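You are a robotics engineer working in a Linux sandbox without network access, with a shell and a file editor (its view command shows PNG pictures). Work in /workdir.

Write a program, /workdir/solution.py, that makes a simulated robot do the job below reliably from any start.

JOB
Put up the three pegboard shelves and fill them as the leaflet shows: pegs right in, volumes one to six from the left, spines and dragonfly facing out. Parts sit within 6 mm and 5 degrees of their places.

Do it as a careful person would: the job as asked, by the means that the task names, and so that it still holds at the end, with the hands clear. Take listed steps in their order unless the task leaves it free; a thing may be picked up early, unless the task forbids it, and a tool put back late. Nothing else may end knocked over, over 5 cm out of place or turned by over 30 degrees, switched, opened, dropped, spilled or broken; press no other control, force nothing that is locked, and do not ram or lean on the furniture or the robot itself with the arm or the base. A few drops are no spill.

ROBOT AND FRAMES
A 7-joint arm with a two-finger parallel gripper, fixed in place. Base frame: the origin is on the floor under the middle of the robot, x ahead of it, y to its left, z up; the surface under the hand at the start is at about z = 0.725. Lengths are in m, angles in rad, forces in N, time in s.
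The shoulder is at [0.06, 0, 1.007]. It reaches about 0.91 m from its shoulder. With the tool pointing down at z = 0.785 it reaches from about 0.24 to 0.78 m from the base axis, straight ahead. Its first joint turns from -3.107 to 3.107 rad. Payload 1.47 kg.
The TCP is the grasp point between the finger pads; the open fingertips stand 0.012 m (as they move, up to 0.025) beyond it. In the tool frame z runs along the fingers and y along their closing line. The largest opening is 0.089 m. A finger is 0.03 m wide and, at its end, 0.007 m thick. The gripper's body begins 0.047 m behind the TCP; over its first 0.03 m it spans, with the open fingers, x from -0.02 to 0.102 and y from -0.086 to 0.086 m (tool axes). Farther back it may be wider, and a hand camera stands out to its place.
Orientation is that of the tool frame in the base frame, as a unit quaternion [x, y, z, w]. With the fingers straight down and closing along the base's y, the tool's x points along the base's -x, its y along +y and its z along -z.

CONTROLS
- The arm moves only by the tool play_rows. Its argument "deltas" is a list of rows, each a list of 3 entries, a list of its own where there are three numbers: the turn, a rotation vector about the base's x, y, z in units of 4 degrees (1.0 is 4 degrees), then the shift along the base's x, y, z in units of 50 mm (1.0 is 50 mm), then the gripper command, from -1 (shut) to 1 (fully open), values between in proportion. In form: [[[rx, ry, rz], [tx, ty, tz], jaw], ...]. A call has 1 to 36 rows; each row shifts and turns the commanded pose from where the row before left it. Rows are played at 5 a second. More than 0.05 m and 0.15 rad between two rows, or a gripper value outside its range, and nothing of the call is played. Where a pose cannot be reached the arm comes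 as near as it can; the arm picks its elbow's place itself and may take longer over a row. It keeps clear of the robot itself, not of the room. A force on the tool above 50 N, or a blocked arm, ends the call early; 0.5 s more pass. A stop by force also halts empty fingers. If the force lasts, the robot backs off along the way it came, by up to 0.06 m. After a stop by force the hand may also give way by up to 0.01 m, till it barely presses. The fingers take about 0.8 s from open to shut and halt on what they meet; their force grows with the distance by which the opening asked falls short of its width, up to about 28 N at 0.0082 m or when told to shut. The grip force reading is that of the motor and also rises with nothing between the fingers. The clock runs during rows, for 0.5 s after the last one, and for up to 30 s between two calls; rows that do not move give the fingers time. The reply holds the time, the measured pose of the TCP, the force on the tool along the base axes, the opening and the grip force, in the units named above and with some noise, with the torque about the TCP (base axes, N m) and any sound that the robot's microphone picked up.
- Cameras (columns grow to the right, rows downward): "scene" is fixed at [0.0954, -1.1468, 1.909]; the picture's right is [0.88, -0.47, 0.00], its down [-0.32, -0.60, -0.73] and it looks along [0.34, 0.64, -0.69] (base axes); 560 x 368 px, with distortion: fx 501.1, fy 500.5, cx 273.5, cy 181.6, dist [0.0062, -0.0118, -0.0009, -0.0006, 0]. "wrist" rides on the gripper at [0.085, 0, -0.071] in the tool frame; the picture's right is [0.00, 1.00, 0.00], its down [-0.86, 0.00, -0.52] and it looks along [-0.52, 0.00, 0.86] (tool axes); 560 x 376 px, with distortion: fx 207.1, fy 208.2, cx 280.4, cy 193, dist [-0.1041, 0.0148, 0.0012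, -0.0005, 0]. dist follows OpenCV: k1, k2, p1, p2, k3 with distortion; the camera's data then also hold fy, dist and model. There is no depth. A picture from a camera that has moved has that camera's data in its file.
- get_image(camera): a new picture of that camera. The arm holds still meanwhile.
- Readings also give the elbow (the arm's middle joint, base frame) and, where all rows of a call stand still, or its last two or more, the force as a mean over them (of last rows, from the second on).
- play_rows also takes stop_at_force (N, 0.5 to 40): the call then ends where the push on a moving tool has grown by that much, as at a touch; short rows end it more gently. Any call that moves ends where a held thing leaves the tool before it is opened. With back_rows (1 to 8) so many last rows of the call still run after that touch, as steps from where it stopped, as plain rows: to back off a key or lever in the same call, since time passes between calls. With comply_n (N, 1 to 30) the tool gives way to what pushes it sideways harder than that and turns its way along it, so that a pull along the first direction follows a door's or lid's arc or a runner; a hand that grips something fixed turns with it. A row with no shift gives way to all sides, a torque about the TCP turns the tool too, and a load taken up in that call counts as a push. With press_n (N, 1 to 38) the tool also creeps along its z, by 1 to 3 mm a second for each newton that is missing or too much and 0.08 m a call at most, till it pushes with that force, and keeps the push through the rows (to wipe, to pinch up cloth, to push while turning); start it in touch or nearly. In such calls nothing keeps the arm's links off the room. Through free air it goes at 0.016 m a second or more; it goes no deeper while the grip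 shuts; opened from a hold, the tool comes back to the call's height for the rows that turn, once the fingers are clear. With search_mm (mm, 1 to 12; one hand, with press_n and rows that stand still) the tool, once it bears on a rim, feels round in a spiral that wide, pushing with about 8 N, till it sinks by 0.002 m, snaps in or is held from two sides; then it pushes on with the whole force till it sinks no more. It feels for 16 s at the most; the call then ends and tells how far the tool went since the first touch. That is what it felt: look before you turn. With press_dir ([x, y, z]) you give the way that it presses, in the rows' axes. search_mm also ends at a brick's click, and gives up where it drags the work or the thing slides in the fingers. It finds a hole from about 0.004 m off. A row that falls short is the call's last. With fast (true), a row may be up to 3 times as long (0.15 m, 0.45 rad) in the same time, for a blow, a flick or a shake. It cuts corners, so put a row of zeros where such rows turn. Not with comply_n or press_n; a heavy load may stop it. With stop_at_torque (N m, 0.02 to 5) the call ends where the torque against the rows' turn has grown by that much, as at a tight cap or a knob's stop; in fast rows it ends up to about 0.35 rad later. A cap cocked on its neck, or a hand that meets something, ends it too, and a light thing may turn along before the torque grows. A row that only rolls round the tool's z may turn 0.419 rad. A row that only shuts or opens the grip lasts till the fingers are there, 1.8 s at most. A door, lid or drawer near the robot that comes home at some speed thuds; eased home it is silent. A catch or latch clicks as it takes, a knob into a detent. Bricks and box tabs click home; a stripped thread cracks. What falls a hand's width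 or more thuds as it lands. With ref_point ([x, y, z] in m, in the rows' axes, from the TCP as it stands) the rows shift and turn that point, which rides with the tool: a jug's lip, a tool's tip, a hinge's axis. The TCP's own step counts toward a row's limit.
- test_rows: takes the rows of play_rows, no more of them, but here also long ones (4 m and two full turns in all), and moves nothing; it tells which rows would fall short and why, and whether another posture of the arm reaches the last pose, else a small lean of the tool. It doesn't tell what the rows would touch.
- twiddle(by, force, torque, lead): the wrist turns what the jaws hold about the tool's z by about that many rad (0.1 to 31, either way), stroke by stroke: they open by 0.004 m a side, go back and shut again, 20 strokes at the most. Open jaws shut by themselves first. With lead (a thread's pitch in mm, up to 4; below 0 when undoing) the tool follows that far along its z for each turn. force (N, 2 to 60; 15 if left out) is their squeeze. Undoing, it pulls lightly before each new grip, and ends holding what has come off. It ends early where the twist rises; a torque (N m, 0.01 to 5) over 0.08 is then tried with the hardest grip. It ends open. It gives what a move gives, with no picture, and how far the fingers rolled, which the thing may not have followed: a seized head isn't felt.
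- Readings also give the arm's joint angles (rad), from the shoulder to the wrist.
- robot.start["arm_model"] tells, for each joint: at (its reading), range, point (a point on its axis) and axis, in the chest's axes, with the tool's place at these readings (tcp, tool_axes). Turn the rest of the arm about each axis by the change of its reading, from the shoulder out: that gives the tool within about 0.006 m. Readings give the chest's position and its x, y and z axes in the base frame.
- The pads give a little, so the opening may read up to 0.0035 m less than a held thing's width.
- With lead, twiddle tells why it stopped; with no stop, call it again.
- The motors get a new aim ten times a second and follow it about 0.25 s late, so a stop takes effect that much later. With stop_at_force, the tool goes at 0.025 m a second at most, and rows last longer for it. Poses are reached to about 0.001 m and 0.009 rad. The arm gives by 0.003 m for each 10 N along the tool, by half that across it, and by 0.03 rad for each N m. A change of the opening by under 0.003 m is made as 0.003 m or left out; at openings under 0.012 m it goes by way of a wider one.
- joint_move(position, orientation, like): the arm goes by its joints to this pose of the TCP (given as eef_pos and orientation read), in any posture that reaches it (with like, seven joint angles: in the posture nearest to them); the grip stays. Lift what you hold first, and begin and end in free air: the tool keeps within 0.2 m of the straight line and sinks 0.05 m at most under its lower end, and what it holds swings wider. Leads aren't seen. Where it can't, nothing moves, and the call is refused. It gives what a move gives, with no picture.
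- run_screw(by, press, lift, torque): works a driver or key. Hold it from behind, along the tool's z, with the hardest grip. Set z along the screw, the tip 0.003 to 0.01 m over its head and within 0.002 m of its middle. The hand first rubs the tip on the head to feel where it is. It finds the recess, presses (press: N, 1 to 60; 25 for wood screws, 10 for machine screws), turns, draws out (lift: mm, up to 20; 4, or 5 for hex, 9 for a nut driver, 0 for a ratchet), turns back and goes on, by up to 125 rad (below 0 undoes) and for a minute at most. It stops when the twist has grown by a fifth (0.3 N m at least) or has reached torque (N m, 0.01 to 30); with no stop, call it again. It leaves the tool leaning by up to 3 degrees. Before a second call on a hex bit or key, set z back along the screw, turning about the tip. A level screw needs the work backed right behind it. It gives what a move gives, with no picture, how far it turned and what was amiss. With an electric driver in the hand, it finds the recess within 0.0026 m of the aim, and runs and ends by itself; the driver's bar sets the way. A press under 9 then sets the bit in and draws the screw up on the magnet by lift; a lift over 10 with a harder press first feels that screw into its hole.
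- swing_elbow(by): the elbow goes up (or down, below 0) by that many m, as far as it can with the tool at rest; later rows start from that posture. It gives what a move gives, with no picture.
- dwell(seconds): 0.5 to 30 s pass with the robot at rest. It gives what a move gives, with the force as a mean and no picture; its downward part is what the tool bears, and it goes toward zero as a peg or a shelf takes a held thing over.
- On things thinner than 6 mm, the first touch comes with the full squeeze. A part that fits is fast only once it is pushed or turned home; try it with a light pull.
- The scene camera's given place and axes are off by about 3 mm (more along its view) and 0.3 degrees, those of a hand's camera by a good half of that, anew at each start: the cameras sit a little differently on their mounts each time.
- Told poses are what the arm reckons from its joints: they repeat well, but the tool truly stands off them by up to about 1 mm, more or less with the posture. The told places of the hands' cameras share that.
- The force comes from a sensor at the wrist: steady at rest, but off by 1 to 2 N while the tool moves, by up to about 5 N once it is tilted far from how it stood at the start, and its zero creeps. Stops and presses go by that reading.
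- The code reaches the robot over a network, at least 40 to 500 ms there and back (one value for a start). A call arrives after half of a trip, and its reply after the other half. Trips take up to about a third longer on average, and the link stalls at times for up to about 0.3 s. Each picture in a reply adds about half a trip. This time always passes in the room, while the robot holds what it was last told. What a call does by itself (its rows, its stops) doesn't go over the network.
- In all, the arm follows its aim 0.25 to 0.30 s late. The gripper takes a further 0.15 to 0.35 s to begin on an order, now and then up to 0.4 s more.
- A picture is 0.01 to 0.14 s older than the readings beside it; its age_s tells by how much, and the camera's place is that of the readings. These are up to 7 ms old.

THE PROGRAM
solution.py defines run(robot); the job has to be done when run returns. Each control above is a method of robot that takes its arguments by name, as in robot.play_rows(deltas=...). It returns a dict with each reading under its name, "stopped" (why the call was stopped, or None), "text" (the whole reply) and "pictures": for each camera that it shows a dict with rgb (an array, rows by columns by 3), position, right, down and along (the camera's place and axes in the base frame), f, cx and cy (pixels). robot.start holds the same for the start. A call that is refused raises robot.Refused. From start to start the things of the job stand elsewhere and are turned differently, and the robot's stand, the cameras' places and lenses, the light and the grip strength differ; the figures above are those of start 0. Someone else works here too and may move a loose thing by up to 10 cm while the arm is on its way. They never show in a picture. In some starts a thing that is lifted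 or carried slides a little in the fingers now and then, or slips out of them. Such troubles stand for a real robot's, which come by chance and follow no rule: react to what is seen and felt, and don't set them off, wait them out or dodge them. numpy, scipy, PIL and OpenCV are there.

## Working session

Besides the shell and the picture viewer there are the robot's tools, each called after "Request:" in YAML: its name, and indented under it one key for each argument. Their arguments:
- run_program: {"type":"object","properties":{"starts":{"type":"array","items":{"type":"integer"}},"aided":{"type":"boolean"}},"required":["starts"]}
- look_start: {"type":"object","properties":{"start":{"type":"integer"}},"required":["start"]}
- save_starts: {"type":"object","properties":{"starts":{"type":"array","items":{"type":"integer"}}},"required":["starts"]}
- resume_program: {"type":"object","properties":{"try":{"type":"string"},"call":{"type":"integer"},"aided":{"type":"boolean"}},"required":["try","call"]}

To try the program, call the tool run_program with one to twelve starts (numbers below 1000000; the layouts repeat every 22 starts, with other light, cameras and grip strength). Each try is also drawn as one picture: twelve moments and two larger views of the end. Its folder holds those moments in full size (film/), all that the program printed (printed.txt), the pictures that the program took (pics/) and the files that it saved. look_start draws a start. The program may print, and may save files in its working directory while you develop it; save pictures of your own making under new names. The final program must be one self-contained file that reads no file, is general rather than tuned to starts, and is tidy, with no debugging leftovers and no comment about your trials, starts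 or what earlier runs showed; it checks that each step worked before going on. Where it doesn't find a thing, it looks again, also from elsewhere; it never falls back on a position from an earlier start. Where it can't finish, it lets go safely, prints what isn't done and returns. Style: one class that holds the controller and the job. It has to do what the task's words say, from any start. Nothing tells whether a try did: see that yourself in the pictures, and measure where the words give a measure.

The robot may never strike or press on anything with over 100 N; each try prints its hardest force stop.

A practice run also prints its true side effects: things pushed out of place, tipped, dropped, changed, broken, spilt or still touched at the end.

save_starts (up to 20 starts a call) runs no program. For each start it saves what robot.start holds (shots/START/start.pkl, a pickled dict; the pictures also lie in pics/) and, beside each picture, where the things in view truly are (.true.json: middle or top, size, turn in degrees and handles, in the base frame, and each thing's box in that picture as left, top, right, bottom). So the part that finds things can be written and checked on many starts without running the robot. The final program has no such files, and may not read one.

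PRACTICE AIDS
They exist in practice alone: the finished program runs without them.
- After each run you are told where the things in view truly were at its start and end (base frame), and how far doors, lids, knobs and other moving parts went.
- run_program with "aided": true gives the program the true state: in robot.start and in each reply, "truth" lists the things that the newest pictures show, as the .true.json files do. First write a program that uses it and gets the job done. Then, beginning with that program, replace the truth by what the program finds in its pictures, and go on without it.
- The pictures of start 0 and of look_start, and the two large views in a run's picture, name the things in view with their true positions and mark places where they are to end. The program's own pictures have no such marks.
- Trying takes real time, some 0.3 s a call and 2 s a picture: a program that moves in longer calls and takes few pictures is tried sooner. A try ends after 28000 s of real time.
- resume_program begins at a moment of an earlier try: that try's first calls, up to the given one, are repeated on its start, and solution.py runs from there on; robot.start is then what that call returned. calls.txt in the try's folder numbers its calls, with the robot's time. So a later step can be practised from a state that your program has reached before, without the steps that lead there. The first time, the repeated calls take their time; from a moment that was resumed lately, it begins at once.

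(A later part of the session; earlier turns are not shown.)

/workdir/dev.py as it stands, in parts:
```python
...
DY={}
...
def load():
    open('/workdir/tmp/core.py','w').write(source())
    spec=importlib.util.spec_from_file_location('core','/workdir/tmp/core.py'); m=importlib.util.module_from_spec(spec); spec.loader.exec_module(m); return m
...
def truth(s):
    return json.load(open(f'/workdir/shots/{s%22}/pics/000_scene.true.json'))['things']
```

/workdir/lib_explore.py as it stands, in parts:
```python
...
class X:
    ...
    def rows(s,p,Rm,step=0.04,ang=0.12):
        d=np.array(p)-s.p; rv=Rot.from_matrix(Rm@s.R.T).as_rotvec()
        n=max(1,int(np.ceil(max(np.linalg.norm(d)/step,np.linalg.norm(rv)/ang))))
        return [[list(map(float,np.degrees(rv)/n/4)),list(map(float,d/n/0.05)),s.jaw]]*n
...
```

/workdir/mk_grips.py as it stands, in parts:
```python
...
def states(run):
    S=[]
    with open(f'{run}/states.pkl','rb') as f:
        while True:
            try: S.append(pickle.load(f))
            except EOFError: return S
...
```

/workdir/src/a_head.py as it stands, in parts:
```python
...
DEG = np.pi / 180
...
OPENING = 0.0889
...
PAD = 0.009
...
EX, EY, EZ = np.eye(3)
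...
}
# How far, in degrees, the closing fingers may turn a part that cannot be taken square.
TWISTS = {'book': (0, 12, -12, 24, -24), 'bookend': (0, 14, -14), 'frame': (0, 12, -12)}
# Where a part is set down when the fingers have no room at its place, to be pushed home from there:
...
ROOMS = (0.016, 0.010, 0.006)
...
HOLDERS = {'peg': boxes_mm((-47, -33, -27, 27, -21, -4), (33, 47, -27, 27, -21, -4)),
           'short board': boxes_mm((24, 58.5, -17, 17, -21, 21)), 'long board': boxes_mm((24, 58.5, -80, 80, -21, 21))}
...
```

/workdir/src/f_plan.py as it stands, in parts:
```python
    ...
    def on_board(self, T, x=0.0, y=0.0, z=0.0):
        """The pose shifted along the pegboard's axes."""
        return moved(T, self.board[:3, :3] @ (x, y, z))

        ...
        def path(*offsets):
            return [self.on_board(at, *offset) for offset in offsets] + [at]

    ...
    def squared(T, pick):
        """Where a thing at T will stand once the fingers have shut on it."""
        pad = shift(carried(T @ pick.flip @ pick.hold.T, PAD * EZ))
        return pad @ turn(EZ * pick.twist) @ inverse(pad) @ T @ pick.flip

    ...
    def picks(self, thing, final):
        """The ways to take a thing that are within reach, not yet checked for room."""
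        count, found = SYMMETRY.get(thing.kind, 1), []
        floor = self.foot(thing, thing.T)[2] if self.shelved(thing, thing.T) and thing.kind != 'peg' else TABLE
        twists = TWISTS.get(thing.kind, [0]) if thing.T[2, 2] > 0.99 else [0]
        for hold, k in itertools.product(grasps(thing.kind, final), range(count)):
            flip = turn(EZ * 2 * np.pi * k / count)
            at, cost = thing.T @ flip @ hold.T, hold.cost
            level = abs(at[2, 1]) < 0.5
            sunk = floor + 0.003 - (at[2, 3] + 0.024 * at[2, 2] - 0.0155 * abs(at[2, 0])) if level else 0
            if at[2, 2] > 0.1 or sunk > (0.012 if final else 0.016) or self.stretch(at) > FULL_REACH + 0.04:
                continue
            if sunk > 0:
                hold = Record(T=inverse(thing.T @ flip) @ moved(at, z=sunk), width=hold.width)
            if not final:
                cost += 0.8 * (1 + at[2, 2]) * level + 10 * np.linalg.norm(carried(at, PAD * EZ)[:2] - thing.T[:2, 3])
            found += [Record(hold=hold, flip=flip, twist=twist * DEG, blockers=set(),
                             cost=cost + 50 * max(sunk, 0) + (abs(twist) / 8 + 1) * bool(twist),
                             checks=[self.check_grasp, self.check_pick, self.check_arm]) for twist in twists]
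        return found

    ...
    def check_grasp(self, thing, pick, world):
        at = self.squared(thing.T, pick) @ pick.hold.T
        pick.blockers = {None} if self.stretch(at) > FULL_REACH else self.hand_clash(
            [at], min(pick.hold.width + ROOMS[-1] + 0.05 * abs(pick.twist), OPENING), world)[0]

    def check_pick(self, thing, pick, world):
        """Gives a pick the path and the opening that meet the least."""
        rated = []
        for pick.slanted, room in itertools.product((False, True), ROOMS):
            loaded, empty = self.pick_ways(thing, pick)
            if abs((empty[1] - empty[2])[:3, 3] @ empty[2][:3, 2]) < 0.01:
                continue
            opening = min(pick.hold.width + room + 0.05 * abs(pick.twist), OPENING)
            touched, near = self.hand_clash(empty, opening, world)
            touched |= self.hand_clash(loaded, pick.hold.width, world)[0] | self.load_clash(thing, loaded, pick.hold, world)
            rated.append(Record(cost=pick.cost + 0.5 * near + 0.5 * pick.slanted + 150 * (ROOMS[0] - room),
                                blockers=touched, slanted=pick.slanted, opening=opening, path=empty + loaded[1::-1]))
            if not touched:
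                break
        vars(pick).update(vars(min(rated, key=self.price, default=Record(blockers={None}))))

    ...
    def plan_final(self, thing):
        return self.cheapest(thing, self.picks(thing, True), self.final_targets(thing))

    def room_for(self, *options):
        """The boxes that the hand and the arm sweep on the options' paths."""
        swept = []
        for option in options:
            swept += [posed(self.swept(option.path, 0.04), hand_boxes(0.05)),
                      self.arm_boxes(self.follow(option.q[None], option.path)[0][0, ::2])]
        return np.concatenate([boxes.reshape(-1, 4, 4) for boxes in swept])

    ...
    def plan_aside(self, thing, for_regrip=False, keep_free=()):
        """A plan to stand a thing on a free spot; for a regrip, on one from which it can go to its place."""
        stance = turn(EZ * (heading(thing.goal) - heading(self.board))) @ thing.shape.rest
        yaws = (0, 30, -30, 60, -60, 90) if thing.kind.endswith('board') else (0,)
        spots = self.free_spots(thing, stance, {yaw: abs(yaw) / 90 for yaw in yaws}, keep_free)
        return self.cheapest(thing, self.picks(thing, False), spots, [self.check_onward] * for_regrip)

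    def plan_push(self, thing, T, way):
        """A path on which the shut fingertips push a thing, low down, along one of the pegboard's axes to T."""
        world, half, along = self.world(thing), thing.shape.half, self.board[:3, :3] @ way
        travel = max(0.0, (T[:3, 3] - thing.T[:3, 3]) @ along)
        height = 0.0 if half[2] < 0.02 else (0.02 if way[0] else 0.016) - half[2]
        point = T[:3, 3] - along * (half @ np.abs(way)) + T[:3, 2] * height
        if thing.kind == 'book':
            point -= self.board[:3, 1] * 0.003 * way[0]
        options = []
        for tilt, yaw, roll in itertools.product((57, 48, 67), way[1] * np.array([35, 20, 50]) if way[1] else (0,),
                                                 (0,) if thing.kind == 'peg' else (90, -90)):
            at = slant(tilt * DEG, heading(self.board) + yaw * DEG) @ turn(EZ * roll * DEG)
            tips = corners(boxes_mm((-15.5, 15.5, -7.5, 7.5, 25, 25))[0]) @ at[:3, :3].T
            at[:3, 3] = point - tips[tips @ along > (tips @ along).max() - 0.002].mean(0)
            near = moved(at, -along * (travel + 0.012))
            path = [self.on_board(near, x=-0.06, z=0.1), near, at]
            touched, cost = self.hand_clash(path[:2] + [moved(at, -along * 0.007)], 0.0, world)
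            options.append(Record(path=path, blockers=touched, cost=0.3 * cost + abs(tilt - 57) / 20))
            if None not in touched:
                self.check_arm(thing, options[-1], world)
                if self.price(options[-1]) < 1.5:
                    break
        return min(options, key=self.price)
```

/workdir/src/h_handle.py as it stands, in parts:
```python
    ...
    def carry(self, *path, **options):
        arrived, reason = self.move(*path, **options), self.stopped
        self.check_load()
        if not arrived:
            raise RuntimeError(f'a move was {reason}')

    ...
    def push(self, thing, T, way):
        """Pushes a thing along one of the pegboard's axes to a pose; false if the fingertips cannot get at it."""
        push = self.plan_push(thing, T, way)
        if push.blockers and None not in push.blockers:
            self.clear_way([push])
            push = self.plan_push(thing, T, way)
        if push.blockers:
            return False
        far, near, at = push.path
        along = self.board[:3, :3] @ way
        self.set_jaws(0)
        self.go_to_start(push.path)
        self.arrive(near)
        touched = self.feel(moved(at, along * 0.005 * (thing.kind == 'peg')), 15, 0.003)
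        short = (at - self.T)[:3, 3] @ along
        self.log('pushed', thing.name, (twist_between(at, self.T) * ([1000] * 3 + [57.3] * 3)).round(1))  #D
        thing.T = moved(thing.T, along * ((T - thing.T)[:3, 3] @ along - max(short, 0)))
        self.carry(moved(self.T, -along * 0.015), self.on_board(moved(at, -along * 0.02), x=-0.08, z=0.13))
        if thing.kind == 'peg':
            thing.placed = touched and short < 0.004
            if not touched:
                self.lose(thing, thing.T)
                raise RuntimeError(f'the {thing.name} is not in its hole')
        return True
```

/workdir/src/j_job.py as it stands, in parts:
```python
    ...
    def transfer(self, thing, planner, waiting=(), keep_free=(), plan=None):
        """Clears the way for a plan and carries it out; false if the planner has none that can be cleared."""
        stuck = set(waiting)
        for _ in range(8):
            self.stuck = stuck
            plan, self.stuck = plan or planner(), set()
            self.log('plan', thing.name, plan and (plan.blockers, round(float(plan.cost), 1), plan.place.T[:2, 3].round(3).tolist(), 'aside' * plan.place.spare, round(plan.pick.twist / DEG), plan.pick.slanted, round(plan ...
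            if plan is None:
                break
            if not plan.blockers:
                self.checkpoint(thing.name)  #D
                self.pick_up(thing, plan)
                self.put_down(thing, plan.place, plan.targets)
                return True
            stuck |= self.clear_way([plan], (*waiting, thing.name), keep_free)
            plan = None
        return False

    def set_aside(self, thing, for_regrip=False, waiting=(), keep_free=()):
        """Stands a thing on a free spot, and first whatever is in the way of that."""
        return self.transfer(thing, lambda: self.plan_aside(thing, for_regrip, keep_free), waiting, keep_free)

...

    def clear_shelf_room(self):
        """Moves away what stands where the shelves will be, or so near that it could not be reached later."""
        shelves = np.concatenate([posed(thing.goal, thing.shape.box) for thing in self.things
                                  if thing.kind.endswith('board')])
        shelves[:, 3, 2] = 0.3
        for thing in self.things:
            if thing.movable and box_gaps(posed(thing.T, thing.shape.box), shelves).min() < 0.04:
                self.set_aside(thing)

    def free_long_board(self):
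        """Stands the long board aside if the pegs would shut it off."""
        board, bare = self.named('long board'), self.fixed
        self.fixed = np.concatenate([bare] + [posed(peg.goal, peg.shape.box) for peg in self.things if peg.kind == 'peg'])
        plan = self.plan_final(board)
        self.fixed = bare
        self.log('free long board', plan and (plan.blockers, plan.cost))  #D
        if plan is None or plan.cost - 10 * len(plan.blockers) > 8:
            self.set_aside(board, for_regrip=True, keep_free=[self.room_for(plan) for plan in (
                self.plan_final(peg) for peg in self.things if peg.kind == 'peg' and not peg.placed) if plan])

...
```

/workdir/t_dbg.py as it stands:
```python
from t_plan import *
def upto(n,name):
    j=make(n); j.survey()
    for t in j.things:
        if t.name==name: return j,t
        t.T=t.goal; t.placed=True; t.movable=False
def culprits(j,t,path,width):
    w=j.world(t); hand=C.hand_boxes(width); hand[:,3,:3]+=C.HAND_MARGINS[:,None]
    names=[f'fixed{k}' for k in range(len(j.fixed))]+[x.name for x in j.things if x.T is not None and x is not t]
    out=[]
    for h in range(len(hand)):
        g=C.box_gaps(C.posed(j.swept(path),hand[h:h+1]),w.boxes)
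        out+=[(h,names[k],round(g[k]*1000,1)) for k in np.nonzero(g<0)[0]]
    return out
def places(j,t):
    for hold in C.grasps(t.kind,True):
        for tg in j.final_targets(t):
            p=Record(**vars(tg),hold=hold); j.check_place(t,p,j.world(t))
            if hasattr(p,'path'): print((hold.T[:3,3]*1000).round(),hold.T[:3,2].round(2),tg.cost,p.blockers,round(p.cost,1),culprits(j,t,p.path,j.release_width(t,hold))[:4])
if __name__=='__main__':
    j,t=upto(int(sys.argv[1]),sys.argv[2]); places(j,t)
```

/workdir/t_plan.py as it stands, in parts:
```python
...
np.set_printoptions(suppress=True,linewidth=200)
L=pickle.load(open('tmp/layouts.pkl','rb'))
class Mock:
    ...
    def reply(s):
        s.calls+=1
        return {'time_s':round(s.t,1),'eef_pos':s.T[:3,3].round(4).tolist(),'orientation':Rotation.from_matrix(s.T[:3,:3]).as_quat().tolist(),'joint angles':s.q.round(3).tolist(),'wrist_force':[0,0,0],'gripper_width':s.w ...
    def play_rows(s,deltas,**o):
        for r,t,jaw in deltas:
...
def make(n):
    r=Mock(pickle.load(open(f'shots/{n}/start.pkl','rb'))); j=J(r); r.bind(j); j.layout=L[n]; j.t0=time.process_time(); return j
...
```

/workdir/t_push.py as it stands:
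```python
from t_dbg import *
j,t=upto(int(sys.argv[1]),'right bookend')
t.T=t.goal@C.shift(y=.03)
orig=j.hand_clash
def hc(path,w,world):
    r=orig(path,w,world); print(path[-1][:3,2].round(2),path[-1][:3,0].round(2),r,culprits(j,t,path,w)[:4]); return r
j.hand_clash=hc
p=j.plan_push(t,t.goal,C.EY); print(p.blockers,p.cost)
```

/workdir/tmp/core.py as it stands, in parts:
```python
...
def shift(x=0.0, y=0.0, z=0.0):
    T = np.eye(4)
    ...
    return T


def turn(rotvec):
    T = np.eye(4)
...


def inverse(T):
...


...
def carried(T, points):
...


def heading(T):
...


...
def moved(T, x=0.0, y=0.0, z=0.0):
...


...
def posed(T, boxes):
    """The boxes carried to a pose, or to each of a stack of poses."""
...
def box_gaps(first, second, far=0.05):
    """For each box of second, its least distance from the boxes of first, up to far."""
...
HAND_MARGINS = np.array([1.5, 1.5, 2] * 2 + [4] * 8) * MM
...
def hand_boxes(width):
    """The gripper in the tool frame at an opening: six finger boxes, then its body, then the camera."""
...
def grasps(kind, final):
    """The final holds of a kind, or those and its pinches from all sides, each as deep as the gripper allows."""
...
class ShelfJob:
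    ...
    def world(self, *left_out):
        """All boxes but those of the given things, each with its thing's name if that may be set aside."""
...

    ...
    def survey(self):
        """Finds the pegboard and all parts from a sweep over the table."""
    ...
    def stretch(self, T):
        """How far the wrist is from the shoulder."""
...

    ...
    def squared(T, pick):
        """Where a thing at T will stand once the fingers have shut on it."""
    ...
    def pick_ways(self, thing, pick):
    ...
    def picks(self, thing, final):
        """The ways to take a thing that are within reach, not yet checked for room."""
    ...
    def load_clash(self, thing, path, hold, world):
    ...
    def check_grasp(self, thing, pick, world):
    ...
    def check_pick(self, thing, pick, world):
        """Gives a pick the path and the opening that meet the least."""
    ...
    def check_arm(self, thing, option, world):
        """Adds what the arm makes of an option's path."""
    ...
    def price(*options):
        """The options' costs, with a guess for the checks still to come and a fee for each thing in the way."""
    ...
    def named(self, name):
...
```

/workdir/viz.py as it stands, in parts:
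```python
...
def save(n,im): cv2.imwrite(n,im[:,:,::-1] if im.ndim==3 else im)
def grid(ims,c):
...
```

```bash
cd /workdir && python - <<'E'
p='src/f_plan.py'; s=open(p).read()
s=s.replace("path = [self.on_board(near, x=-0.06, z=0.1), near, at]","path = [moved(near @ shift(z=-0.11), z=0.02), near, at]")
s=s.replace("way[1] * np.array([35, 20, 50])","way[1] * np.array([25, 15, 40])")
open(p,'w').write(s)
p='src/h_handle.py'; s=open(p).read()
s=s.replace("self.carry(moved(self.T, -along * 0.015), self.on_board(moved(at, -along * 0.02), x=-0.08, z=0.13))","self.carry(moved(self.T, -along * 0.015), far)")
open(p,'w').write(s)
p='t_plan.py'; s=open(p).read()
s=s.replace("        s.calls+=1\n","        s.calls+=1\n        if s.calls>2500: raise SystemExit('FAILED endless')\n")
open(p,'w').write(s)
import pickle,sys
sys.path.insert(0,'.')
from dev import *
L=pickle.load(open('tmp/layouts.pkl','rb'))
for n in range(12,20):
    f=open(f'runs/016_start{n}/states.pkl','rb'); t,l,st=pickle.load(f)
    L[n]=dict(board=st['board'],things={x.name:x.T for x in st['things']}); print(n,[x.name for x in st['things'] if x.T is None])
pickle.dump(L,open('tmp/layouts.pkl','wb'))
E
timeout 100 python t_push.py 3 | cut -c1-200 | tail -4
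cat > plan_all.sh <<'E'
#!/bin/bash
export OMP_NUM_THREADS=1 OPENBLAS_NUM_THREADS=1
printf "%s\n" "$@" | xargs -P2 -I{} sh -c 'timeout 280 python t_plan.py {} > tmp/plan{}.txt 2>&1'
for n in "$@"; do awk '/== layout/{printf "%s: ",$3} /plan .*set\(\).*aside/{printf "%s%s ",substr($4,1,2),substr($5,1,3)} / plan /{t=$2} /^OK|^FAILED|!!|Error|TROUBLE/{printf "| cpu %s %s",t,$0} END{print ""}' tmp/plan$n.txt | sed 's/(se//g' | cut -c1-260; done
E
./plan_all.sh 0 1 2 3 4 5 6 7 8 11
```

```text
12 []
13 []
14 []
15 []
16 []
17 []
18 []
19 []
[ 0.76  0.35 -0.54] [ 0.42 -0.91  0.  ] (set(), 3.1519462712587067) []
set() 1.2721402027292195
0: leboo vo1 vo2 pl vo3 vo5 fr va | cpu 39 OK 1102 610
1: vo1 vo3 vo4 vo5 pl vo2 | cpu 37 OK 1018 577
2: vo1 vo6 pl vo3 fr vo5 va | cpu 22 589 22 TROUBLE there is no way to take the volume 2 to its place| cpu 22 590 22 TROUBLE there is no way to take the volume 2 to its place| cpu 23 591 23 TROUBLE there is no way to take the volume 2 to its place| cpu 23 592 
3: vo3 pl leboo vo5 loboa vo1 vo6 riboo | cpu 42 OK 1065 602
4: vo1 vo3 vo4 pl vo5 riboo | cpu 40 OK 999 568
5: vo1 vo3 fr pl loboa vo4 va vo2 vo6 riboo | cpu 46 OK 1120 639
6: vo4 pl vo3 loboa fr vo5 leboo vo6 | cpu 48 1059 48 TROUBLE there is no way to take the vase to its place| cpu 48 1060 48 TROUBLE there is no way to take the vase to its place| cpu 49 1061 49 TROUBLE there is no way to take the vase to its place| cpu 49 1063
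7: vo1 vo3 vo4 leboo pl vo5 | cpu 34 OK 1046 584
8: vo3 vo4 vo5 vo1 loboa leboo | cpu 38 OK 1016 576
11: vo1 vo3 vo5 vo6 va loboa pl vo4 leboo | cpu 43 OK 1115 630
```

```bash
cd /workdir && ./plan_all.sh 12 13 14 15 16 17 18 19; grep -v TROUBLE tmp/plan2.txt | tail -12 | cut -c1-150; cat plot.py | head -30
```

```text
12: vo4 leboo vo5 pl vo3 va loboa | cpu 39 OK 1029 587
13: vo3 vo5 pl vo1 | cpu 16 464 20 TROUBLE the arm found no way there| cpu 21 466 25 TROUBLE the arm found no way there| cpu 25 467 30 TROUBLE the arm found no way there| cpu 30 468 34 TROUBLE the arm found no way there| cpu 35 470 38 TROUBLE the arm found no 
14: vo3 vo6 va riboo pl vo5 leboo | cpu 39 OK 1063 601
15: vo3 vo4 vo5 pl loboa | cpu 19 533 19 TROUBLE there is no way to take the volume 2 to its place| cpu 19 534 19 TROUBLE there is no way to take the volume 2 to its place| cpu 20 536 20 TROUBLE there is no way to take the volume 2 to its place| cpu 20 537 20 
16: vo1 vo3 vo6 riboo loboa vo5 | cpu 18 507 18 TROUBLE there is no way to take the left bookend to its place| cpu 18 508 18 TROUBLE there is no way to take the left bookend to its place| cpu 18 510 18 TROUBLE there is no way to take the left bookend to its pl
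17: vo3 vo5 leboo vo1 vo4 va loboa vo2 riboo | cpu 35 OK 1092 624
18: vo1 vo3 vo6 pl va loboa vo5 | cpu 17    !! row fell short [0.632 0.002 0.975]vo2 riboo | cpu 33 OK 1126 629
19: vo1 vo3 vo5 leboo riboo | cpu 33 OK 955 547
there is no way to take the volume 2 to its place
590 22 plan volume 2 None
there is no way to take the volume 2 to its place
591 23 plan volume 2 None
there is no way to take the volume 2 to its place
592 23 plan volume 2 None
there is no way to take the volume 2 to its place
594 23 plan volume 2 None
there is no way to take the volume 2 to its place
595 23 plan volume 2 None
there is no way to take the volume 2 to its place
FAILED 596 357
from dev import *
COL={'book':(60,60,220),'bookend':(0,0,0),'vase':(0,170,220),'plant':(0,170,0),'frame':(220,140,0),'peg':(200,170,120),'short board':(130,70,40),'long board':(130,70,40)}
def plot(things,B,title,k=330,y0=-0.62):
    W=int((0.6-y0)*k); im=np.full((int(.72*k),W,3),255,np.uint8)
    def px(p): return np.c_[(0.6-p[:,1])*k,(0.92-p[:,0])*k].astype(np.int32)
    for b in C.posed(B,C.FURNITURE)[[0,1,2,3,4,6]]: cv2.polylines(im,[cv2.convexHull(px(C.corners(b)))],True,(170,170,170))
    for r in (0.78,): cv2.circle(im,tuple(map(int,px(np.zeros((1,3)))[0])),int(r*k),(255,200,200))
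    for n,kind,p,y in C.LEAFLET:
        if 'board' in kind: cv2.polylines(im,[cv2.convexHull(px(C.corners(C.posed(B@C.shift(np.array(p)*.001),C.KINDS[kind].box)[0])))],True,(255,200,120))
        T=things.get(n)
        if T is None: continue
        cv2.fillConvexPoly(im,cv2.convexHull(px(C.corners(C.posed(T,C.KINDS[kind].box)[0]))),COL[kind])
        if kind in('bookend','frame'):
            d=(0,.04,0) if kind=='bookend' else (-.035,0,0)
            a,b=px(C.carried(T,np.array([(0,0,0),d]))); cv2.line(im,tuple(map(int,a)),tuple(map(int,b)),(255,0,0),1)
        if kind=='book': u=px(C.carried(T,np.array([[-.065,0,0]])))[0]; cv2.putText(im,n[-1],(int(u[0])-3,int(u[1])+3),0,0.33,(200,0,0))
    cv2.putText(im,title,(W-40,20),0,0.6,(0,0,0)); return im
if __name__=='__main__':
    L=pickle.load(open('tmp/layouts.pkl','rb'))
    viz.save('tmp/m.png',viz.grid([plot(L[n]['things'],L[n]['board'],str(n)) for n in map(int,sys.argv[1:])],3))
```

```bash
cd /workdir && python plot.py 2 6 13 15 16 9; for n in 2 6 13 15 16; do echo "-- $n"; grep -v -e TROUBLE -e "^the" tmp/plan$n.txt | uniq -f2 | tail -5 | cut -c1-140; done
```

```text
-- 2
488 19 plan vase (set(), 5.0, [0.465, -0.511], 'aside', 0, False, 0.016, [-0.0, 0.0, 43.0], [0.0, 0.0, -1.0])
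518 20 plan left bookend (set(), 3.0, [0.762, 0.139], '', 0, False, 0.016, [-17.0, -1.0, -6.0], [0.82, 0.14, -0.56])
551 21 plan volume 1 (set(), 3.5, [0.762, 0.107], '', 0, False, 0.016, [-40.0, 0.0, 46.0], [0.26, -0.43, -0.87])
589 22 plan volume 2 None
FAILED 596 357
-- 6
901 43 plan right bookend (set(), 9.2, [0.743, -0.17], '', 0, False, 0.016, [17.0, -1.0, -6.0], [0.61, -0.36, -0.71])
980 45 plan plant (set(), 2.2, [0.762, -0.29], '', 0, False, 0.016, [-7.0, 0.0, 0.0], [0.31, -0.76, -0.57])
1014 46 plan frame (set(), 2.0, [0.778, 0.22], '', 0, False, 0.016, [-5.0, 0.0, 2.0], [0.25, -0.75, -0.62])
1059 48 plan vase None
FAILED 1067 604
-- 13
467 25 plan volume 1 (set(), 5.3, [0.763, 0.108], '', 0, False, 0.016, [-43.0, 0.0, 34.0], [0.32, -0.63, -0.71])
468 30 plan volume 1 (set(), 5.0, [0.763, 0.108], '', 0, False, 0.016, [-43.0, 0.0, 34.0], [0.32, -0.63, -0.71])
470 35 plan volume 1 (set(), 4.7, [0.763, 0.108], '', 0, False, 0.016, [-43.0, 0.0, 34.0], [0.32, -0.63, -0.71])
471 39 plan volume 1 (set(), 4.6, [0.763, 0.108], '', 0, False, 0.016, [-43.0, 0.0, 34.0], [0.32, -0.63, -0.71])
FAILED 472 289
-- 15
425 16 plan right board (set(), 3.1, [0.763, -0.29], '', 0, False, 0.016, [-23.0, 0.0, 0.0], [0.0, -0.0, -1.0])
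465 17 plan left bookend (set(), 3.7, [0.762, 0.04], '', 0, False, 0.016, [-17.0, -1.0, -6.0], [0.82, 0.12, -0.56])
501 18 plan volume 1 (set(), 4.9, [0.763, 0.008], '', 0, False, 0.016, [-43.0, 0.0, 34.0], [0.7, 0.06, -0.71])
533 19 plan volume 2 None
FAILED 541 327
-- 16
396 15 plan volume 5 (set(), 5.4, [0.316, -0.46], 'aside', 0, False, 0.016, [-0.0, 0.0, 29.0], [0.0, -0.0, -1.0])
424 16 plan left board (set(), 3.3, [0.763, 0.19], '', 0, False, 0.016, [-23.0, 0.0, 0.0], [-0.0, -0.0, -1.0])
466 17 plan right board (set(), 2.9, [0.763, -0.29], '', 0, False, 0.016, [-23.0, 0.0, 0.0], [-0.0, -0.0, -1.0])
507 18 plan left bookend None
FAILED 515 309
```

View /workdir/tmp/m.png

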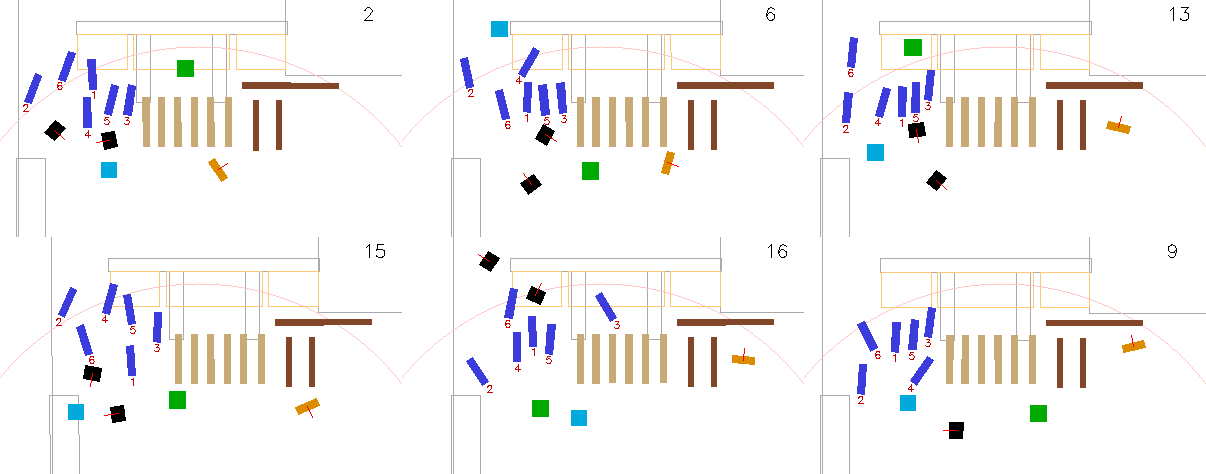

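```bash
cd /workdir && cat > t_pick.py <<'E'
from t_dbg import *
def show(j,t,final=False,n=6):
    w=j.world(t); rows=[]
    for p in j.picks(t,final):
        at=j.squared(t.T,p)@p.hold.T
        if j.stretch(at)>C.FULL_REACH: continue
        cs=[c for c in culprits(j,t,[at],min(p.hold.width+.006+.05*np.linalg.norm(p.twist),.0889)) if c[1].startswith('fixed')]
        rows.append((min([c[2] for c in cs],default=0),p,at,cs))
    rows.sort(key=lambda r:(-r[0],r[1].cost)); print(t.name,t.T[:3,3].round(3),round(np.degrees(C.heading(t.T))),len(rows),sum(r[0]==0 for r in rows))
    for g,p,at,cs in rows[:n]:
        j.check_pick(t,p,w); b=set(p.blockers)
        if None not in b: j.check_arm(t,p,w)
        print('  ',g,(p.hold.T[:3,3]*1000).round(),at[:3,2].round(2),at[:3,0].round(1),np.round(np.degrees(p.twist)),round(j.stretch(at),3),[(a,b_,float(c)) for a,b_,c in cs[:2]],b,p.blockers,round(p.cost,1))
if __name__=='__main__':
  for a in sys.argv[1:]:
    n,name=a.split(':'); j=make(int(n)); j.survey(); show(j,j.named(name))
E
timeout 300 python t_pick.py "2:volume 2" "15:volume 2" "6:vase" "16:left bookend" | cut -c1-200
```

```text
volume 2 [0.651 0.5   0.79 ] -21 262 0
   -21.1 [20.  0. 71.] [ 0.71  0.03 -0.71] [-0.7 -0.  -0.7] 24.0 0.636 [(6, 'fixed7', -11.5), (7, 'fixed7', -21.1)] {None} {None} 8.5
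   -21.1 [20.  0. 71.] [ 0.71  0.03 -0.71] [0.7 0.  0.7] 24.0 0.636 [(6, 'fixed7', -11.5), (7, 'fixed7', -21.1)] {None} {None} 8.5
   -21.8 [22.  0. 50.] [ 0.5   0.02 -0.87] [-0.9 -0.  -0.5] 24.0 0.68 [(6, 'fixed7', -12.1), (7, 'fixed7', -21.8)] {None} {None} 6.0
   -21.8 [22.  0. 50.] [ 0.5   0.02 -0.87] [0.9 0.  0.5] 24.0 0.68 [(6, 'fixed7', -12.1), (7, 'fixed7', -21.8)] {None} {None} 6.0
   -21.8 [22.  0. 73.] [ 0.5   0.02 -0.87] [-0.9 -0.  -0.5] 24.0 0.683 [(6, 'fixed7', -12.1), (7, 'fixed7', -21.8)] {None} {None} 8.4
   -21.8 [22.  0. 73.] [ 0.5   0.02 -0.87] [0.9 0.  0.5] 24.0 0.683 [(6, 'fixed7', -12.1), (7, 'fixed7', -21.8)] {None} {None} 8.4
volume 2 [0.721 0.396 0.79 ] -24 338 0
   -16.6 [22.  0. 50.] [ 0.5   0.   -0.87] [-0.9 -0.  -0.5] 24.0 0.669 [(6, 'fixed7', -6.6), (7, 'fixed7', -16.6)] {None, 'volume 6'} {None, 'volume 6'} 6.5
   -16.6 [22.  0. 50.] [ 0.5   0.   -0.87] [0.9 0.  0.5] 24.0 0.669 [(6, 'fixed7', -6.6), (7, 'fixed7', -16.6)] {None} {None} 6.0
   -16.6 [22.  0. 73.] [ 0.5   0.   -0.87] [-0.9 -0.  -0.5] 24.0 0.672 [(6, 'fixed7', -6.6), (7, 'fixed7', -16.6)] {None} {None} 8.7
   -16.6 [22.  0. 73.] [ 0.5   0.   -0.87] [0.9 0.  0.5] 24.0 0.672 [(6, 'fixed7', -6.6), (7, 'fixed7', -16.6)] {None} {None} 8.4
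   -16.6 [20.  0. 71.] [ 0.71  0.   -0.71] [-0.7 -0.  -0.7] 24.0 0.62 [(6, 'fixed7', -6.6), (7, 'fixed7', -16.6)] {None, 'volume 6'} {None, 'volume 6'} 9.0
   -16.6 [20.  0. 71.] [ 0.71  0.   -0.71] [0.7 0.  0.7] 24.0 0.62 [(6, 'fixed7', -6.6), (7, 'fixed7', -16.6)] {None} {None} 8.5
vase [0.832 0.305 0.772] 0 208 14
   0 [-4.  0. 46.] [ 0.72 -0.26 -0.64] [ 0.6 -0.2  0.8] 0.0 0.684 [] {None} {None} 1.3
   0 [-6.  0. 40.] [ 0.66 -0.24 -0.71] [-0.7  0.2 -0.7] 0.0 0.692 [] {None} {None} 1.3
   0 [-6.  0. 40.] [ 0.66 -0.24 -0.71] [ 0.7 -0.2  0.7] 0.0 0.692 [] {None} {None} 1.4
   0 [ 6.  0. 40.] [ 0.66 -0.24 -0.71] [ 0.7 -0.2  0.7] 0.0 0.692 [] {None} {None} 1.4
   0 [ 6.  0. 40.] [ 0.66 -0.24 -0.71] [-0.7  0.2 -0.7] 0.0 0.692 [] {None} {None} 1.3
   0 [ 8.  0. 39.] [ 0.81 -0.3  -0.5 ] [ 0.5 -0.2  0.9] 0.0 0.669 [] {'volume 2'} {'volume 2', None} 3.9
left bookend [0.845 0.334 0.765] -34 59 0
   -7.2 [-15.  -1.   1.] [ 0.67 -0.24 -0.71] [-0.7  0.2 -0.7] 14.0 0.716 [(11, 'fixed7', -7.2)] {None} {None} 5.1
   -16.6 [-8. -2.  8.] [ 0.81 -0.29 -0.5 ] [-0.5  0.2 -0.9] 14.0 0.698 [(11, 'fixed7', -11.8), (13, 'fixed0', -16.6)] {None} {None} 6.7
   -20.4 [-15.  -1.   1.] [ 0.67 -0.24 -0.71] [ 0.7 -0.2  0.7] 14.0 0.716 [(11, 'fixed7', -20.4)] {None} {None} 4.8
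   -21.6 [-17.  -1.  -6.] [ 0.67 -0.24 -0.71] [ 0.7 -0.2  0.7] 14.0 0.716 [(11, 'fixed7', -21.6)] {None} {None} 4.5
   -21.6 [-17.  -1.   4.] [ 0.67 -0.24 -0.71] [ 0.7 -0.2  0.7] 14.0 0.715 [(11, 'fixed7', -21.6)] {None} {None} 4.9
   -25.0 [-8. -2.  8.] [ 0.81 -0.29 -0.5 ] [ 0.5 -0.2  0.9] 14.0 0.698 [(11, 'fixed7', -25.0)] {None} {None} 6.2
```

```bash
cd /workdir && python - <<'E'
from dev import *
for s in (2,15,16,6):
    print(s,[(t['name'][:12],t['centre'],t['yaw']) for t in truth(s) if t['centre'][1]-DY[s]>0.33])
ims=[cv2.resize(cv2.imread(f'shots/{s}/pics/000_scene.png')[:,:,::-1][0:200,150:450],None,fx=2,fy=2,interpolation=cv2.INTER_CUBIC) for s in (2,16)]
viz.save('tmp/m.png',viz.grid(ims,2))
E
ls runs/016_start16/pics | wc -l; cat runs/016_start16/printed.txt | tail -3; cat runs/016_start15/printed.txt | tail -3; grep -n "volume 2" runs/016_start15/log.txt | head -5 | cut -c1-200
```

```text
2 [('green pocket', [0.65, 0.499, 0.79], -111.0), ('brown pocket', [0.718, 0.397, 0.79], -110.0)]
15 [('green pocket', [0.72, 0.396, 0.79], -114.0), ('brown pocket', [0.607, 0.344, 0.79], -72.0)]
16 [('green pocket', [0.511, 0.37, 0.79], -56.0), ('small black ', [0.844, 0.334, 0.765], 55.0)]
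6 [('green pocket', [0.698, 0.403, 0.79], -79.0), ('brown pocket', [0.602, 0.295, 0.79], -77.0)]
200
35:67.5 found volume 2 [0.7207 0.3957 0.79  ] -24.0 0.7
```

View /workdir/tmp/m.png

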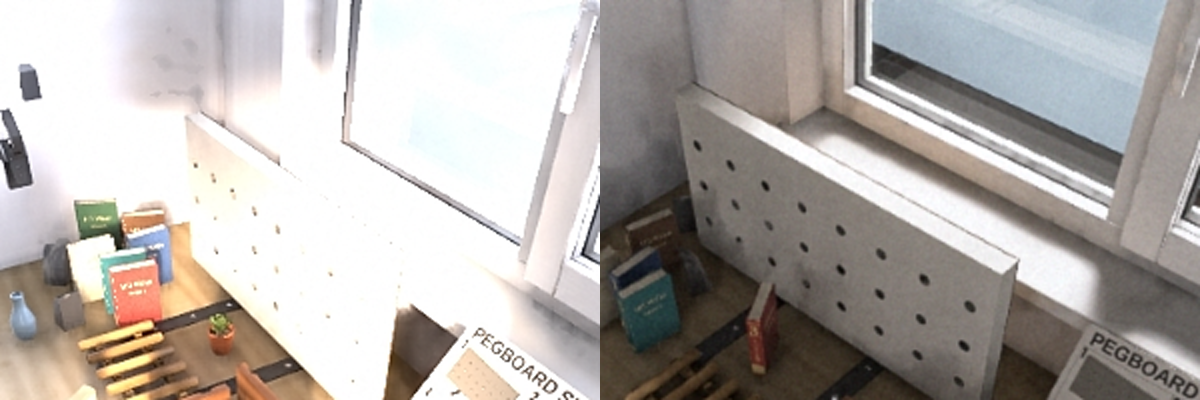

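```bash
cd /workdir && cat > t_pick2.py <<'E'
from t_dbg import *
import itertools
j=make(6); j.survey(); t=j.named('vase'); w=j.world(t); k=0
for p in j.picks(t,False):
    j.check_grasp(t,p,w)
    if None in p.blockers: continue
    for p.slanted in (False,True):
        lo,em=j.pick_ways(t,p)
        print(em[2][:3,2].round(2),em[2][:3,0].round(1),p.slanted,em[0][:3,3].round(3),em[0][:3,2].round(2),[round(float(j.stretch(x)),3) for x in em],[(a,b,float(c)) for a,b,c in culprits(j,t,em,.028)][:3],j.load_clash(t,lo,p.hold,w))
    k+=1
    if k>3: break
for n in (2,15):
    j=make(n); j.survey(); t=j.named('volume 2'); w=j.world(t); wall=Record(boxes=j.fixed[7:8])
    for tw,le in itertools.product((0,12,24,36),(0,8,16)):
        best=(-9,)
        for h in C.grasps('book',False):
            pad=C.shift(C.carried(t.T@h.T,C.PAD*C.EZ)); R=C.turn(C.EZ*tw*C.DEG)
            at=pad@R@C.turn(t.T[:3,0]*le*C.DEG)@C.inverse(pad)@t.T@h.T
            if j.stretch(at)>.72 or at[2,2]>.1: continue
            hand=C.hand_boxes(.028+.05*np.hypot(tw,le)*C.DEG); hand[:,3,:3]+=C.HAND_MARGINS[:,None]
            g=C.box_gaps(C.posed(at,hand),wall.boxes)[0]
            if g>best[0]: best=(round(g,4),(h.T[:3,3]*1000).round(),h.T[:3,2].round(2))
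        print(n,tw,le,best)
E
timeout 300 python t_pick2.py | cut -c1-200
```

```text
[ 0.72 -0.26 -0.64] [ 0.6 -0.2  0.8] False [0.811 0.299 0.981] [ 0.83 -0.22 -0.52] [0.646, 0.686, 0.684] [(3, 'fixed4', -2.5), (4, 'fixed4', -5.0), (13, 'fixed4', -3.3)] set()
[ 0.72 -0.26 -0.64] [ 0.6 -0.2  0.8] True [0.715 0.347 0.984] [ 0.72 -0.26 -0.64] [0.639, 0.662, 0.684] [(9, 'fixed7', -4.5), (11, 'fixed7', -32.3)] set()
[ 0.81 -0.3  -0.5 ] [ 0.5 -0.2  0.9] False [0.82  0.303 0.979] [ 0.86 -0.28 -0.43] [0.654, 0.668, 0.67] [(4, 'fixed4', -1.1), (9, 'volume 2', -11.7), (11, 'volume 2', -4.8)] set()
[ 0.81 -0.3  -0.5 ] [ 0.5 -0.2  0.9] True [0.715 0.347 0.98 ] [ 0.81 -0.3  -0.5 ] [0.618, 0.642, 0.67] [(9, 'fixed7', -8.0), (9, 'volume 2', -11.7), (11, 'fixed7', -38.2)] set()
[1. 0. 0.] [-0.  0.  1.] False [0.823 0.305 0.972] [1. 0. 0.] [0.576, 0.591, 0.609] [(11, 'volume 6', -57.7)] set()
[1. 0. 0.] [-0.  0.  1.] True [0.703 0.305 0.972] [1. 0. 0.] [0.479, 0.554, 0.609] [(7, 'volume 4', -9.8), (9, 'volume 6', -52.9), (10, 'volume 6', -33.7)] set()
[ 0.97  0.   -0.26] [0.3 0.  1. ] False [0.823 0.305 0.974] [ 0.97  0.   -0.26] [0.585, 0.587, 0.597] [(11, 'volume 6', -45.6)] set()
[ 0.97  0.   -0.26] [0.3 0.  1. ] True [0.703 0.305 0.974] [ 0.97  0.   -0.26] [0.487, 0.544, 0.597] [(7, 'volume 4', -9.8), (9, 'volume 6', -27.1), (10, 'volume 6', -27.0)] set()
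2 0 0 (np.float64(-0.0644), array([-20.,   0.,  36.]), array([ 0.5 ,  0.  , -0.87]))
2 0 8 (np.float64(-0.0239), array([22.,  0., 50.]), array([ 0.5 ,  0.  , -0.87]))
2 0 16 (np.float64(-0.0087), array([24.,  0., 74.]), array([ 0.26,  0.  , -0.97]))
2 12 0 (np.float64(-0.0275), array([22.,  0., 73.]), array([ 0.5 ,  0.  , -0.87]))
2 12 8 (np.float64(-0.0149), array([24.,  0., 74.]), array([ 0.26,  0.  , -0.97]))
2 12 16 (np.float64(-0.0074), array([24.,  0., 74.]), array([ 0.26,  0.  , -0.97]))
2 24 0 (np.float64(-0.0211), array([20.,  0., 71.]), array([ 0.71,  0.  , -0.71]))
2 24 8 (np.float64(-0.0137), array([24.,  0., 51.]), array([ 0.26,  0.  , -0.97]))
2 24 16 (np.float64(-0.0048), array([24.,  0., 51.]), array([ 0.26,  0.  , -0.97]))
2 36 0 (np.float64(-0.0148), array([11.,  0., 74.]), array([ 0.87,  0.  , -0.5 ]))
2 36 8 (np.float64(-0.008), array([20.,  0., 71.]), array([ 0.71,  0.  , -0.71]))
2 36 16 (np.float64(0.0001), array([20.,  0., 71.]), array([ 0.71,  0.  , -0.71]))
15 0 0 (np.float64(-0.0496), array([22.,  0., 50.]), array([ 0.5 ,  0.  , -0.87]))
15 0 8 (np.float64(-0.0105), array([24.,  0., 51.]), array([ 0.26,  0.  , -0.97]))
15 0 16 (np.float64(-0.0026), array([24.,  0., 51.]), array([ 0.26,  0.  , -0.97]))
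15 12 0 (np.float64(-0.0236), array([22.,  0., 50.]), array([ 0.5 ,  0.  , -0.87]))
15 12 8 (np.float64(-0.0094), array([24.,  0., 74.]), array([ 0.26,  0.  , -0.97]))
15 12 16 (np.float64(-0.002), array([24.,  0., 74.]), array([ 0.26,  0.  , -0.97]))
15 24 0 (np.float64(-0.0166), array([22.,  0., 50.]), array([ 0.5 ,  0.  , -0.87]))
15 24 8 (np.float64(-0.0086), array([24.,  0., 51.]), array([ 0.26,  0.  , -0.97]))
15 24 16 (np.float64(-0.0), array([24.,  0., 51.]), array([ 0.26,  0.  , -0.97]))
15 36 0 (np.float64(-0.0117), array([20.,  0., 71.]), array([ 0.71,  0.  , -0.71]))
15 36 8 (np.float64(-0.0042), array([20.,  0., 71.]), array([ 0.71,  0.  , -0.71]))
15 36 16 (np.float64(0.0031), array([22.,  0., 73.]), array([ 0.5 ,  0.  , -0.87]))
```

```bash
cd /workdir && python - <<'E'
p='src/a_head.py'; s=open(p).read()
s=s.replace("""# How far, in degrees, the closing fingers may turn a part that cannot be taken square.
TWISTS = {'book': (0, 12, -12, 24, -24), 'bookend': (0, 14, -14), 'frame': (0, 12, -12)}""","""# How far, in degrees and either way, the closing fingers may turn and tip a part that cannot be taken square.
TWISTS = {'book': ((12, 0), (24, 0), (20, 12), (28, 22)), 'bookend': ((14, 0), (26, 0)), 'frame': ((12, 0), (24, 0))}""")
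open(p,'w').write(s)
p='src/f_plan.py'; s=open(p).read()
s=s.replace("""        pad = shift(carried(T @ pick.flip @ pick.hold.T, PAD * EZ))
        return pad @ turn(EZ * pick.twist) @ inverse(pad) @ T @ pick.flip""","""        at = T @ pick.flip @ pick.hold.T
        pad, ahead = shift(carried(at, PAD * EZ)), np.cross(at[:3, 1], EZ)
        tip = turn(ahead * np.sign(ahead @ T[:3, 3]) * pick.twist[1])
        return pad @ turn(EZ * pick.twist[0]) @ tip @ inverse(pad) @ T @ pick.flip""")
s=s.replace("""        twists = TWISTS.get(thing.kind, [0]) if thing.T[2, 2] > 0.99 else [0]
""","""        twists = [np.zeros(2)] + [np.multiply(twist, way * DEG) for twist in TWISTS.get(thing.kind, ())
                                  for way in (1, -1) if thing.T[2, 2] > 0.99]
""")
s=s.replace("""            found += [Record(hold=hold, flip=flip, twist=twist * DEG, blockers=set(),
                             cost=cost + 50 * max(sunk, 0) + (abs(twist) / 8 + 1) * bool(twist),
                             checks=[self.check_grasp, self.check_pick, self.check_arm]) for twist in twists]""","""            found += [Record(hold=hold, flip=flip, twist=twist, width=hold.width + 0.05 * np.linalg.norm(twist),
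                             cost=cost + 50 * max(sunk, 0) + np.abs(twist) @ (7, 20) + twist.any(), blockers=set(),
                             checks=[self.check_grasp, self.check_pick, self.check_arm]) for twist in twists]""")
s=s.replace("min(pick.hold.width + ROOMS[-1] + 0.05 * abs(pick.twist), OPENING)","min(pick.width + ROOMS[-1], OPENING)")
s=s.replace("min(pick.hold.width + room + 0.05 * abs(pick.twist), OPENING)","min(pick.width + room, OPENING)")
open(p,'w').write(s)
p='src/j_job.py'; s=open(p).read()
s=s.replace("round(plan.pick.twist / DEG)","(plan.pick.twist / DEG).round().tolist()")
a=s.index("    def clear_shelf_room"); b=s.index("    def free_long_board")
s=s[:a]+'''    def supposing(self, things, planner):
        """What a planner makes of the room with the things already in their places."""
        bare = self.fixed
        self.fixed = np.concatenate([bare] + [posed(thing.goal, thing.shape.box) for thing in things])
        plan, self.fixed = planner(), bare
        return plan

    def clear_shelf_room(self):
        """Moves away what stands where the shelves will be, or so near that it could not be reached later."""
        parts = [thing for thing in self.things if thing.kind in HOLDERS]
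        room = np.concatenate([posed(part.goal, part.shape.box) for part in parts if part.kind != 'peg'])
        room[:, 3, 2] = 0.3
        for thing in self.things:
            gap = box_gaps(posed(thing.T, thing.shape.box), room, 0.15).min() if thing.movable else 1
            if gap < 0.04 or gap < 0.15 and not self.supposing(parts, lambda: self.plan_aside(thing)):
                self.set_aside(thing)

'''+s[b:]
s=s.replace("""        board, bare = self.named('long board'), self.fixed
        self.fixed = np.concatenate([bare] + [posed(peg.goal, peg.shape.box) for peg in self.things if peg.kind == 'peg'])
        plan = self.plan_final(board)
        self.fixed = bare
""","""        board, pegs = self.named('long board'), [thing for thing in self.things if thing.kind == 'peg']
        plan = self.supposing(pegs, lambda: self.plan_final(board))
""")
s=s.replace("""            self.set_aside(board, for_regrip=True, keep_free=[self.room_for(plan) for plan in (
                self.plan_final(peg) for peg in self.things if peg.kind == 'peg' and not peg.placed) if plan])""","""            plans = [self.plan_final(peg) for peg in pegs if not peg.placed]
            self.set_aside(board, for_regrip=True, keep_free=[self.room_for(plan) for plan in plans if plan])""")
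open(p,'w').write(s)
E
./plan_all.sh 2 6 15 16; timeout 200 python t_plan.py 13v | grep -B12 -m1 TROUBLE | cut -c1-170
```

```text
2: vo1 vo6 pl vo3 fr vo5 va vo2 riboo | cpu 42 OK 1148 636
6: vo4 pl vo3 loboa fr vo5 leboo | cpu 50 1057 50 TROUBLE there is no way to take the vase to its place| cpu 50 1059 50 TROUBLE there is no way to take the vase to its place| cpu 51 1060 51 TROUBLE there is no way to take the vase to its place| cpu 51 1061 51 
15: vo3 vo4 vo5 pl loboa vo2 riboo | cpu 37 OK 1060 597
16: vo1 vo3 vo6 riboo loboa vo5 | cpu 36 482 36 TROUBLE there is no way to take the left bookend to its place| cpu 37 484 37 TROUBLE there is no way to take the left bookend to its placeva vo4 leboo fr | cpu 63 OK 1103 635
```

```bash
cd /workdir && ./plan_all.sh 13; head -20 tmp/plan6.txt | cut -c1-100 | grep -n vase;  grep -B1 -A6 "left bookend" tmp/plan16.txt | cut -c1-130 | head -24; cat > t_pick3.py <<'E'
from t_pick import *
n,name=sys.argv[1].split(':'); j=make(int(n)); j.survey(); t=j.named(name); w=j.world(t); out=[]
for p in j.picks(t,False):
    j.check_grasp(t,p,w)
    if None in p.blockers: continue
    j.check_pick(t,p,w); b=set(p.blockers)
    if None not in b: j.check_arm(t,p,w)
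    at=j.squared(t.T,p)@p.hold.T
    out.append((j.price(p),at[:3,2].round(2),at[:3,0].round(1),np.degrees(p.twist),b,p.blockers))
for o in sorted(out,key=lambda o:o[0])[:8]: print(*o)
print(len(out)); p=j.plan_aside(t); print(p and (p.cost,p.blockers))
E
timeout 200 python t_pick3.py 6:vase | cut -c1-170;  timeout 200 python t_pick3.py "16:left bookend" | cut -c1-170
```

```text
13: vo3 vo6 vo5 pl vo1 fr | cpu 51 OK 1036 583
3:28 5 plan vase None
7:86 10 plan vase None
== layout 16
0 7 plan left bookend None
0 7 plan volume 1 (set(), 4.7, [0.406, -0.49], 'aside', [0.0, 0.0], False, np.float64(0.016), [10.0, 0.0, 36.0], [-0.26, -0.01, -0
29 8 plan volume 3 (set(), 2.2, [0.286, -0.55], 'aside', [0.0, 0.0], False, np.float64(0.016), [-0.0, 0.0, 29.0], [0.0, 0.0, -1.0]
59 10 plan volume 6 (set(), 6.3, [0.376, -0.58], 'aside', [0.0, 0.0], False, np.float64(0.016), [-0.0, 0.0, 29.0], [0.0, -0.0, -1.
90 11 plan right bookend (set(), 2.9, [0.256, -0.7], 'aside', [0.0, 0.0], False, np.float64(0.016), [5.0, -1.0, 6.0], [0.1, 0.24, 
122 12 plan peg 1 (set(), 4.3, [0.778, 0.23], '', [0.0, 0.0], False, np.float64(0.016), [-17.0, 0.0, 13.0], [0.74, -0.0, -0.67])
147 21 plan left bookend None
154 22 plan peg 2 (set(), 5.3, [0.779, 0.15], '', [0.0, 0.0], False, np.float64(0.016), [-17.0, 0.0, 13.0], [0.74, -0.0, -0.67])
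191 24 plan peg 3 (set(), 7.1, [0.779, 0.07], '', [0.0, 0.0], False, np.float64(0.016), [-17.0, 0.0, 13.0], [0.64, -0.0, -0.77])
226 24 plan peg 4 (set(), 4.1, [0.779, -0.17], '', [0.0, 0.0], False, np.float64(0.016), [-17.0, 0.0, 13.0], [0.74, -0.0, -0.67])
255 25 free long board None
255 27 plan long board (set(), 6.5, [0.496, -0.55], 'aside', [0.0, 0.0], False, np.float64(0.016), [-23.0, 0.0, 0.0], [-0.0, -0.0,
282 28 plan peg 5 (set(), 3.7, [0.779, -0.25], '', [0.0, 0.0], False, np.float64(0.016), [-17.0, 0.0, 13.0], [0.74, -0.0, -0.67])
--
448 34 plan right board (set(), 2.3, [0.763, -0.29], '', [0.0, 0.0], False, np.float64(0.016), [-23.0, 0.0, 0.0], [-0.0, -0.0, -1.
482 36 plan left bookend None
there is no way to take the left bookend to its place
482 36 TROUBLE there is no way to take the left bookend to its place
484 37 plan left bookend None
there is no way to take the left bookend to its place
484 37 TROUBLE there is no way to take the left bookend to its place
485 40 plan left bookend ({'volume 4', 'vase'}, 37.7, [0.616, 0.17], 'aside', [26.0, 0.0], True, np.float64(0.029), [-8.0, -2.0, 8
485 41 plan vase (set(), 5.1, [0.406, -0.34], 'aside', [0.0, 0.0], False, np.float64(0.016), [-0.0, 0.0, 43.0], [0.0, 0.0, -1.0])
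26.057520879913653 [ 0.97  0.   -0.26] [0.3 0.  1. ] [0. 0.] {'volume 6'} {'volume 1', 'volume 6'}
26.06169808909025 [ 0.97 -0.   -0.26] [ 0.3 -0.   1. ] [0. 0.] {'volume 6'} {'volume 1', 'volume 6'}
inf [ 0.72 -0.26 -0.64] [ 0.6 -0.2  0.8] [0. 0.] {None} {None}
inf [ 0.81 -0.3  -0.5 ] [ 0.5 -0.2  0.9] [0. 0.] {None, 'volume 2'} {None, 'volume 2'}
inf [1. 0. 0.] [-0.  0.  1.] [0. 0.] {'volume 6', 'volume 4'} {None, 'volume 6', 'volume 4'}
inf [ 0.81 -0.3  -0.5 ] [-0.5  0.2 -0.9] [0. 0.] {'volume 2'} {None, 'volume 2'}
inf [ 0.81 -0.3  -0.5 ] [ 0.5 -0.2  0.9] [0. 0.] {'volume 2'} {None, 'volume 2'}
inf [ 0.66 -0.24 -0.71] [-0.7  0.2 -0.7] [0. 0.] {None} {None}
14
None
29.720199039564694 [ 0.82 -0.11 -0.56] [ 0.6 -0.1  0.8] [26.  0.] {'volume 6'} {'volume 6', 'volume 4'}
30.151013920052147 [ 0.82 -0.11 -0.56] [ 0.6 -0.1  0.8] [26.  0.] {'volume 6'} {'volume 6', 'volume 4'}
30.407283269885752 [ 0.7  -0.1  -0.71] [ 0.7 -0.1  0.7] [26.  0.] {'volume 6'} {'volume 6', 'volume 4'}
30.699313363614593 [ 0.7  -0.1  -0.71] [ 0.7 -0.1  0.7] [26.  0.] {'volume 6'} {'volume 6', 'volume 4'}
30.77155088204467 [ 0.7  -0.1  -0.71] [ 0.7 -0.1  0.7] [26.  0.] {'volume 6'} {'volume 6', 'volume 4'}
30.83608956813479 [ 0.7  -0.1  -0.71] [-0.7  0.1 -0.7] [26.  0.] {'volume 6'} {'volume 6', 'volume 4'}
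31.42884201152013 [ 0.86 -0.12 -0.5 ] [ 0.5 -0.1  0.9] [26.  0.] {'volume 6'} {'volume 6', 'volume 4'}
40.56045079236873 [ 0.92 -0.13 -0.37] [ 0.4 -0.1  0.9] [26.  0.] {'volume 6'} {'volume 6', 'volume 2', 'volume 4'}
12
None
```

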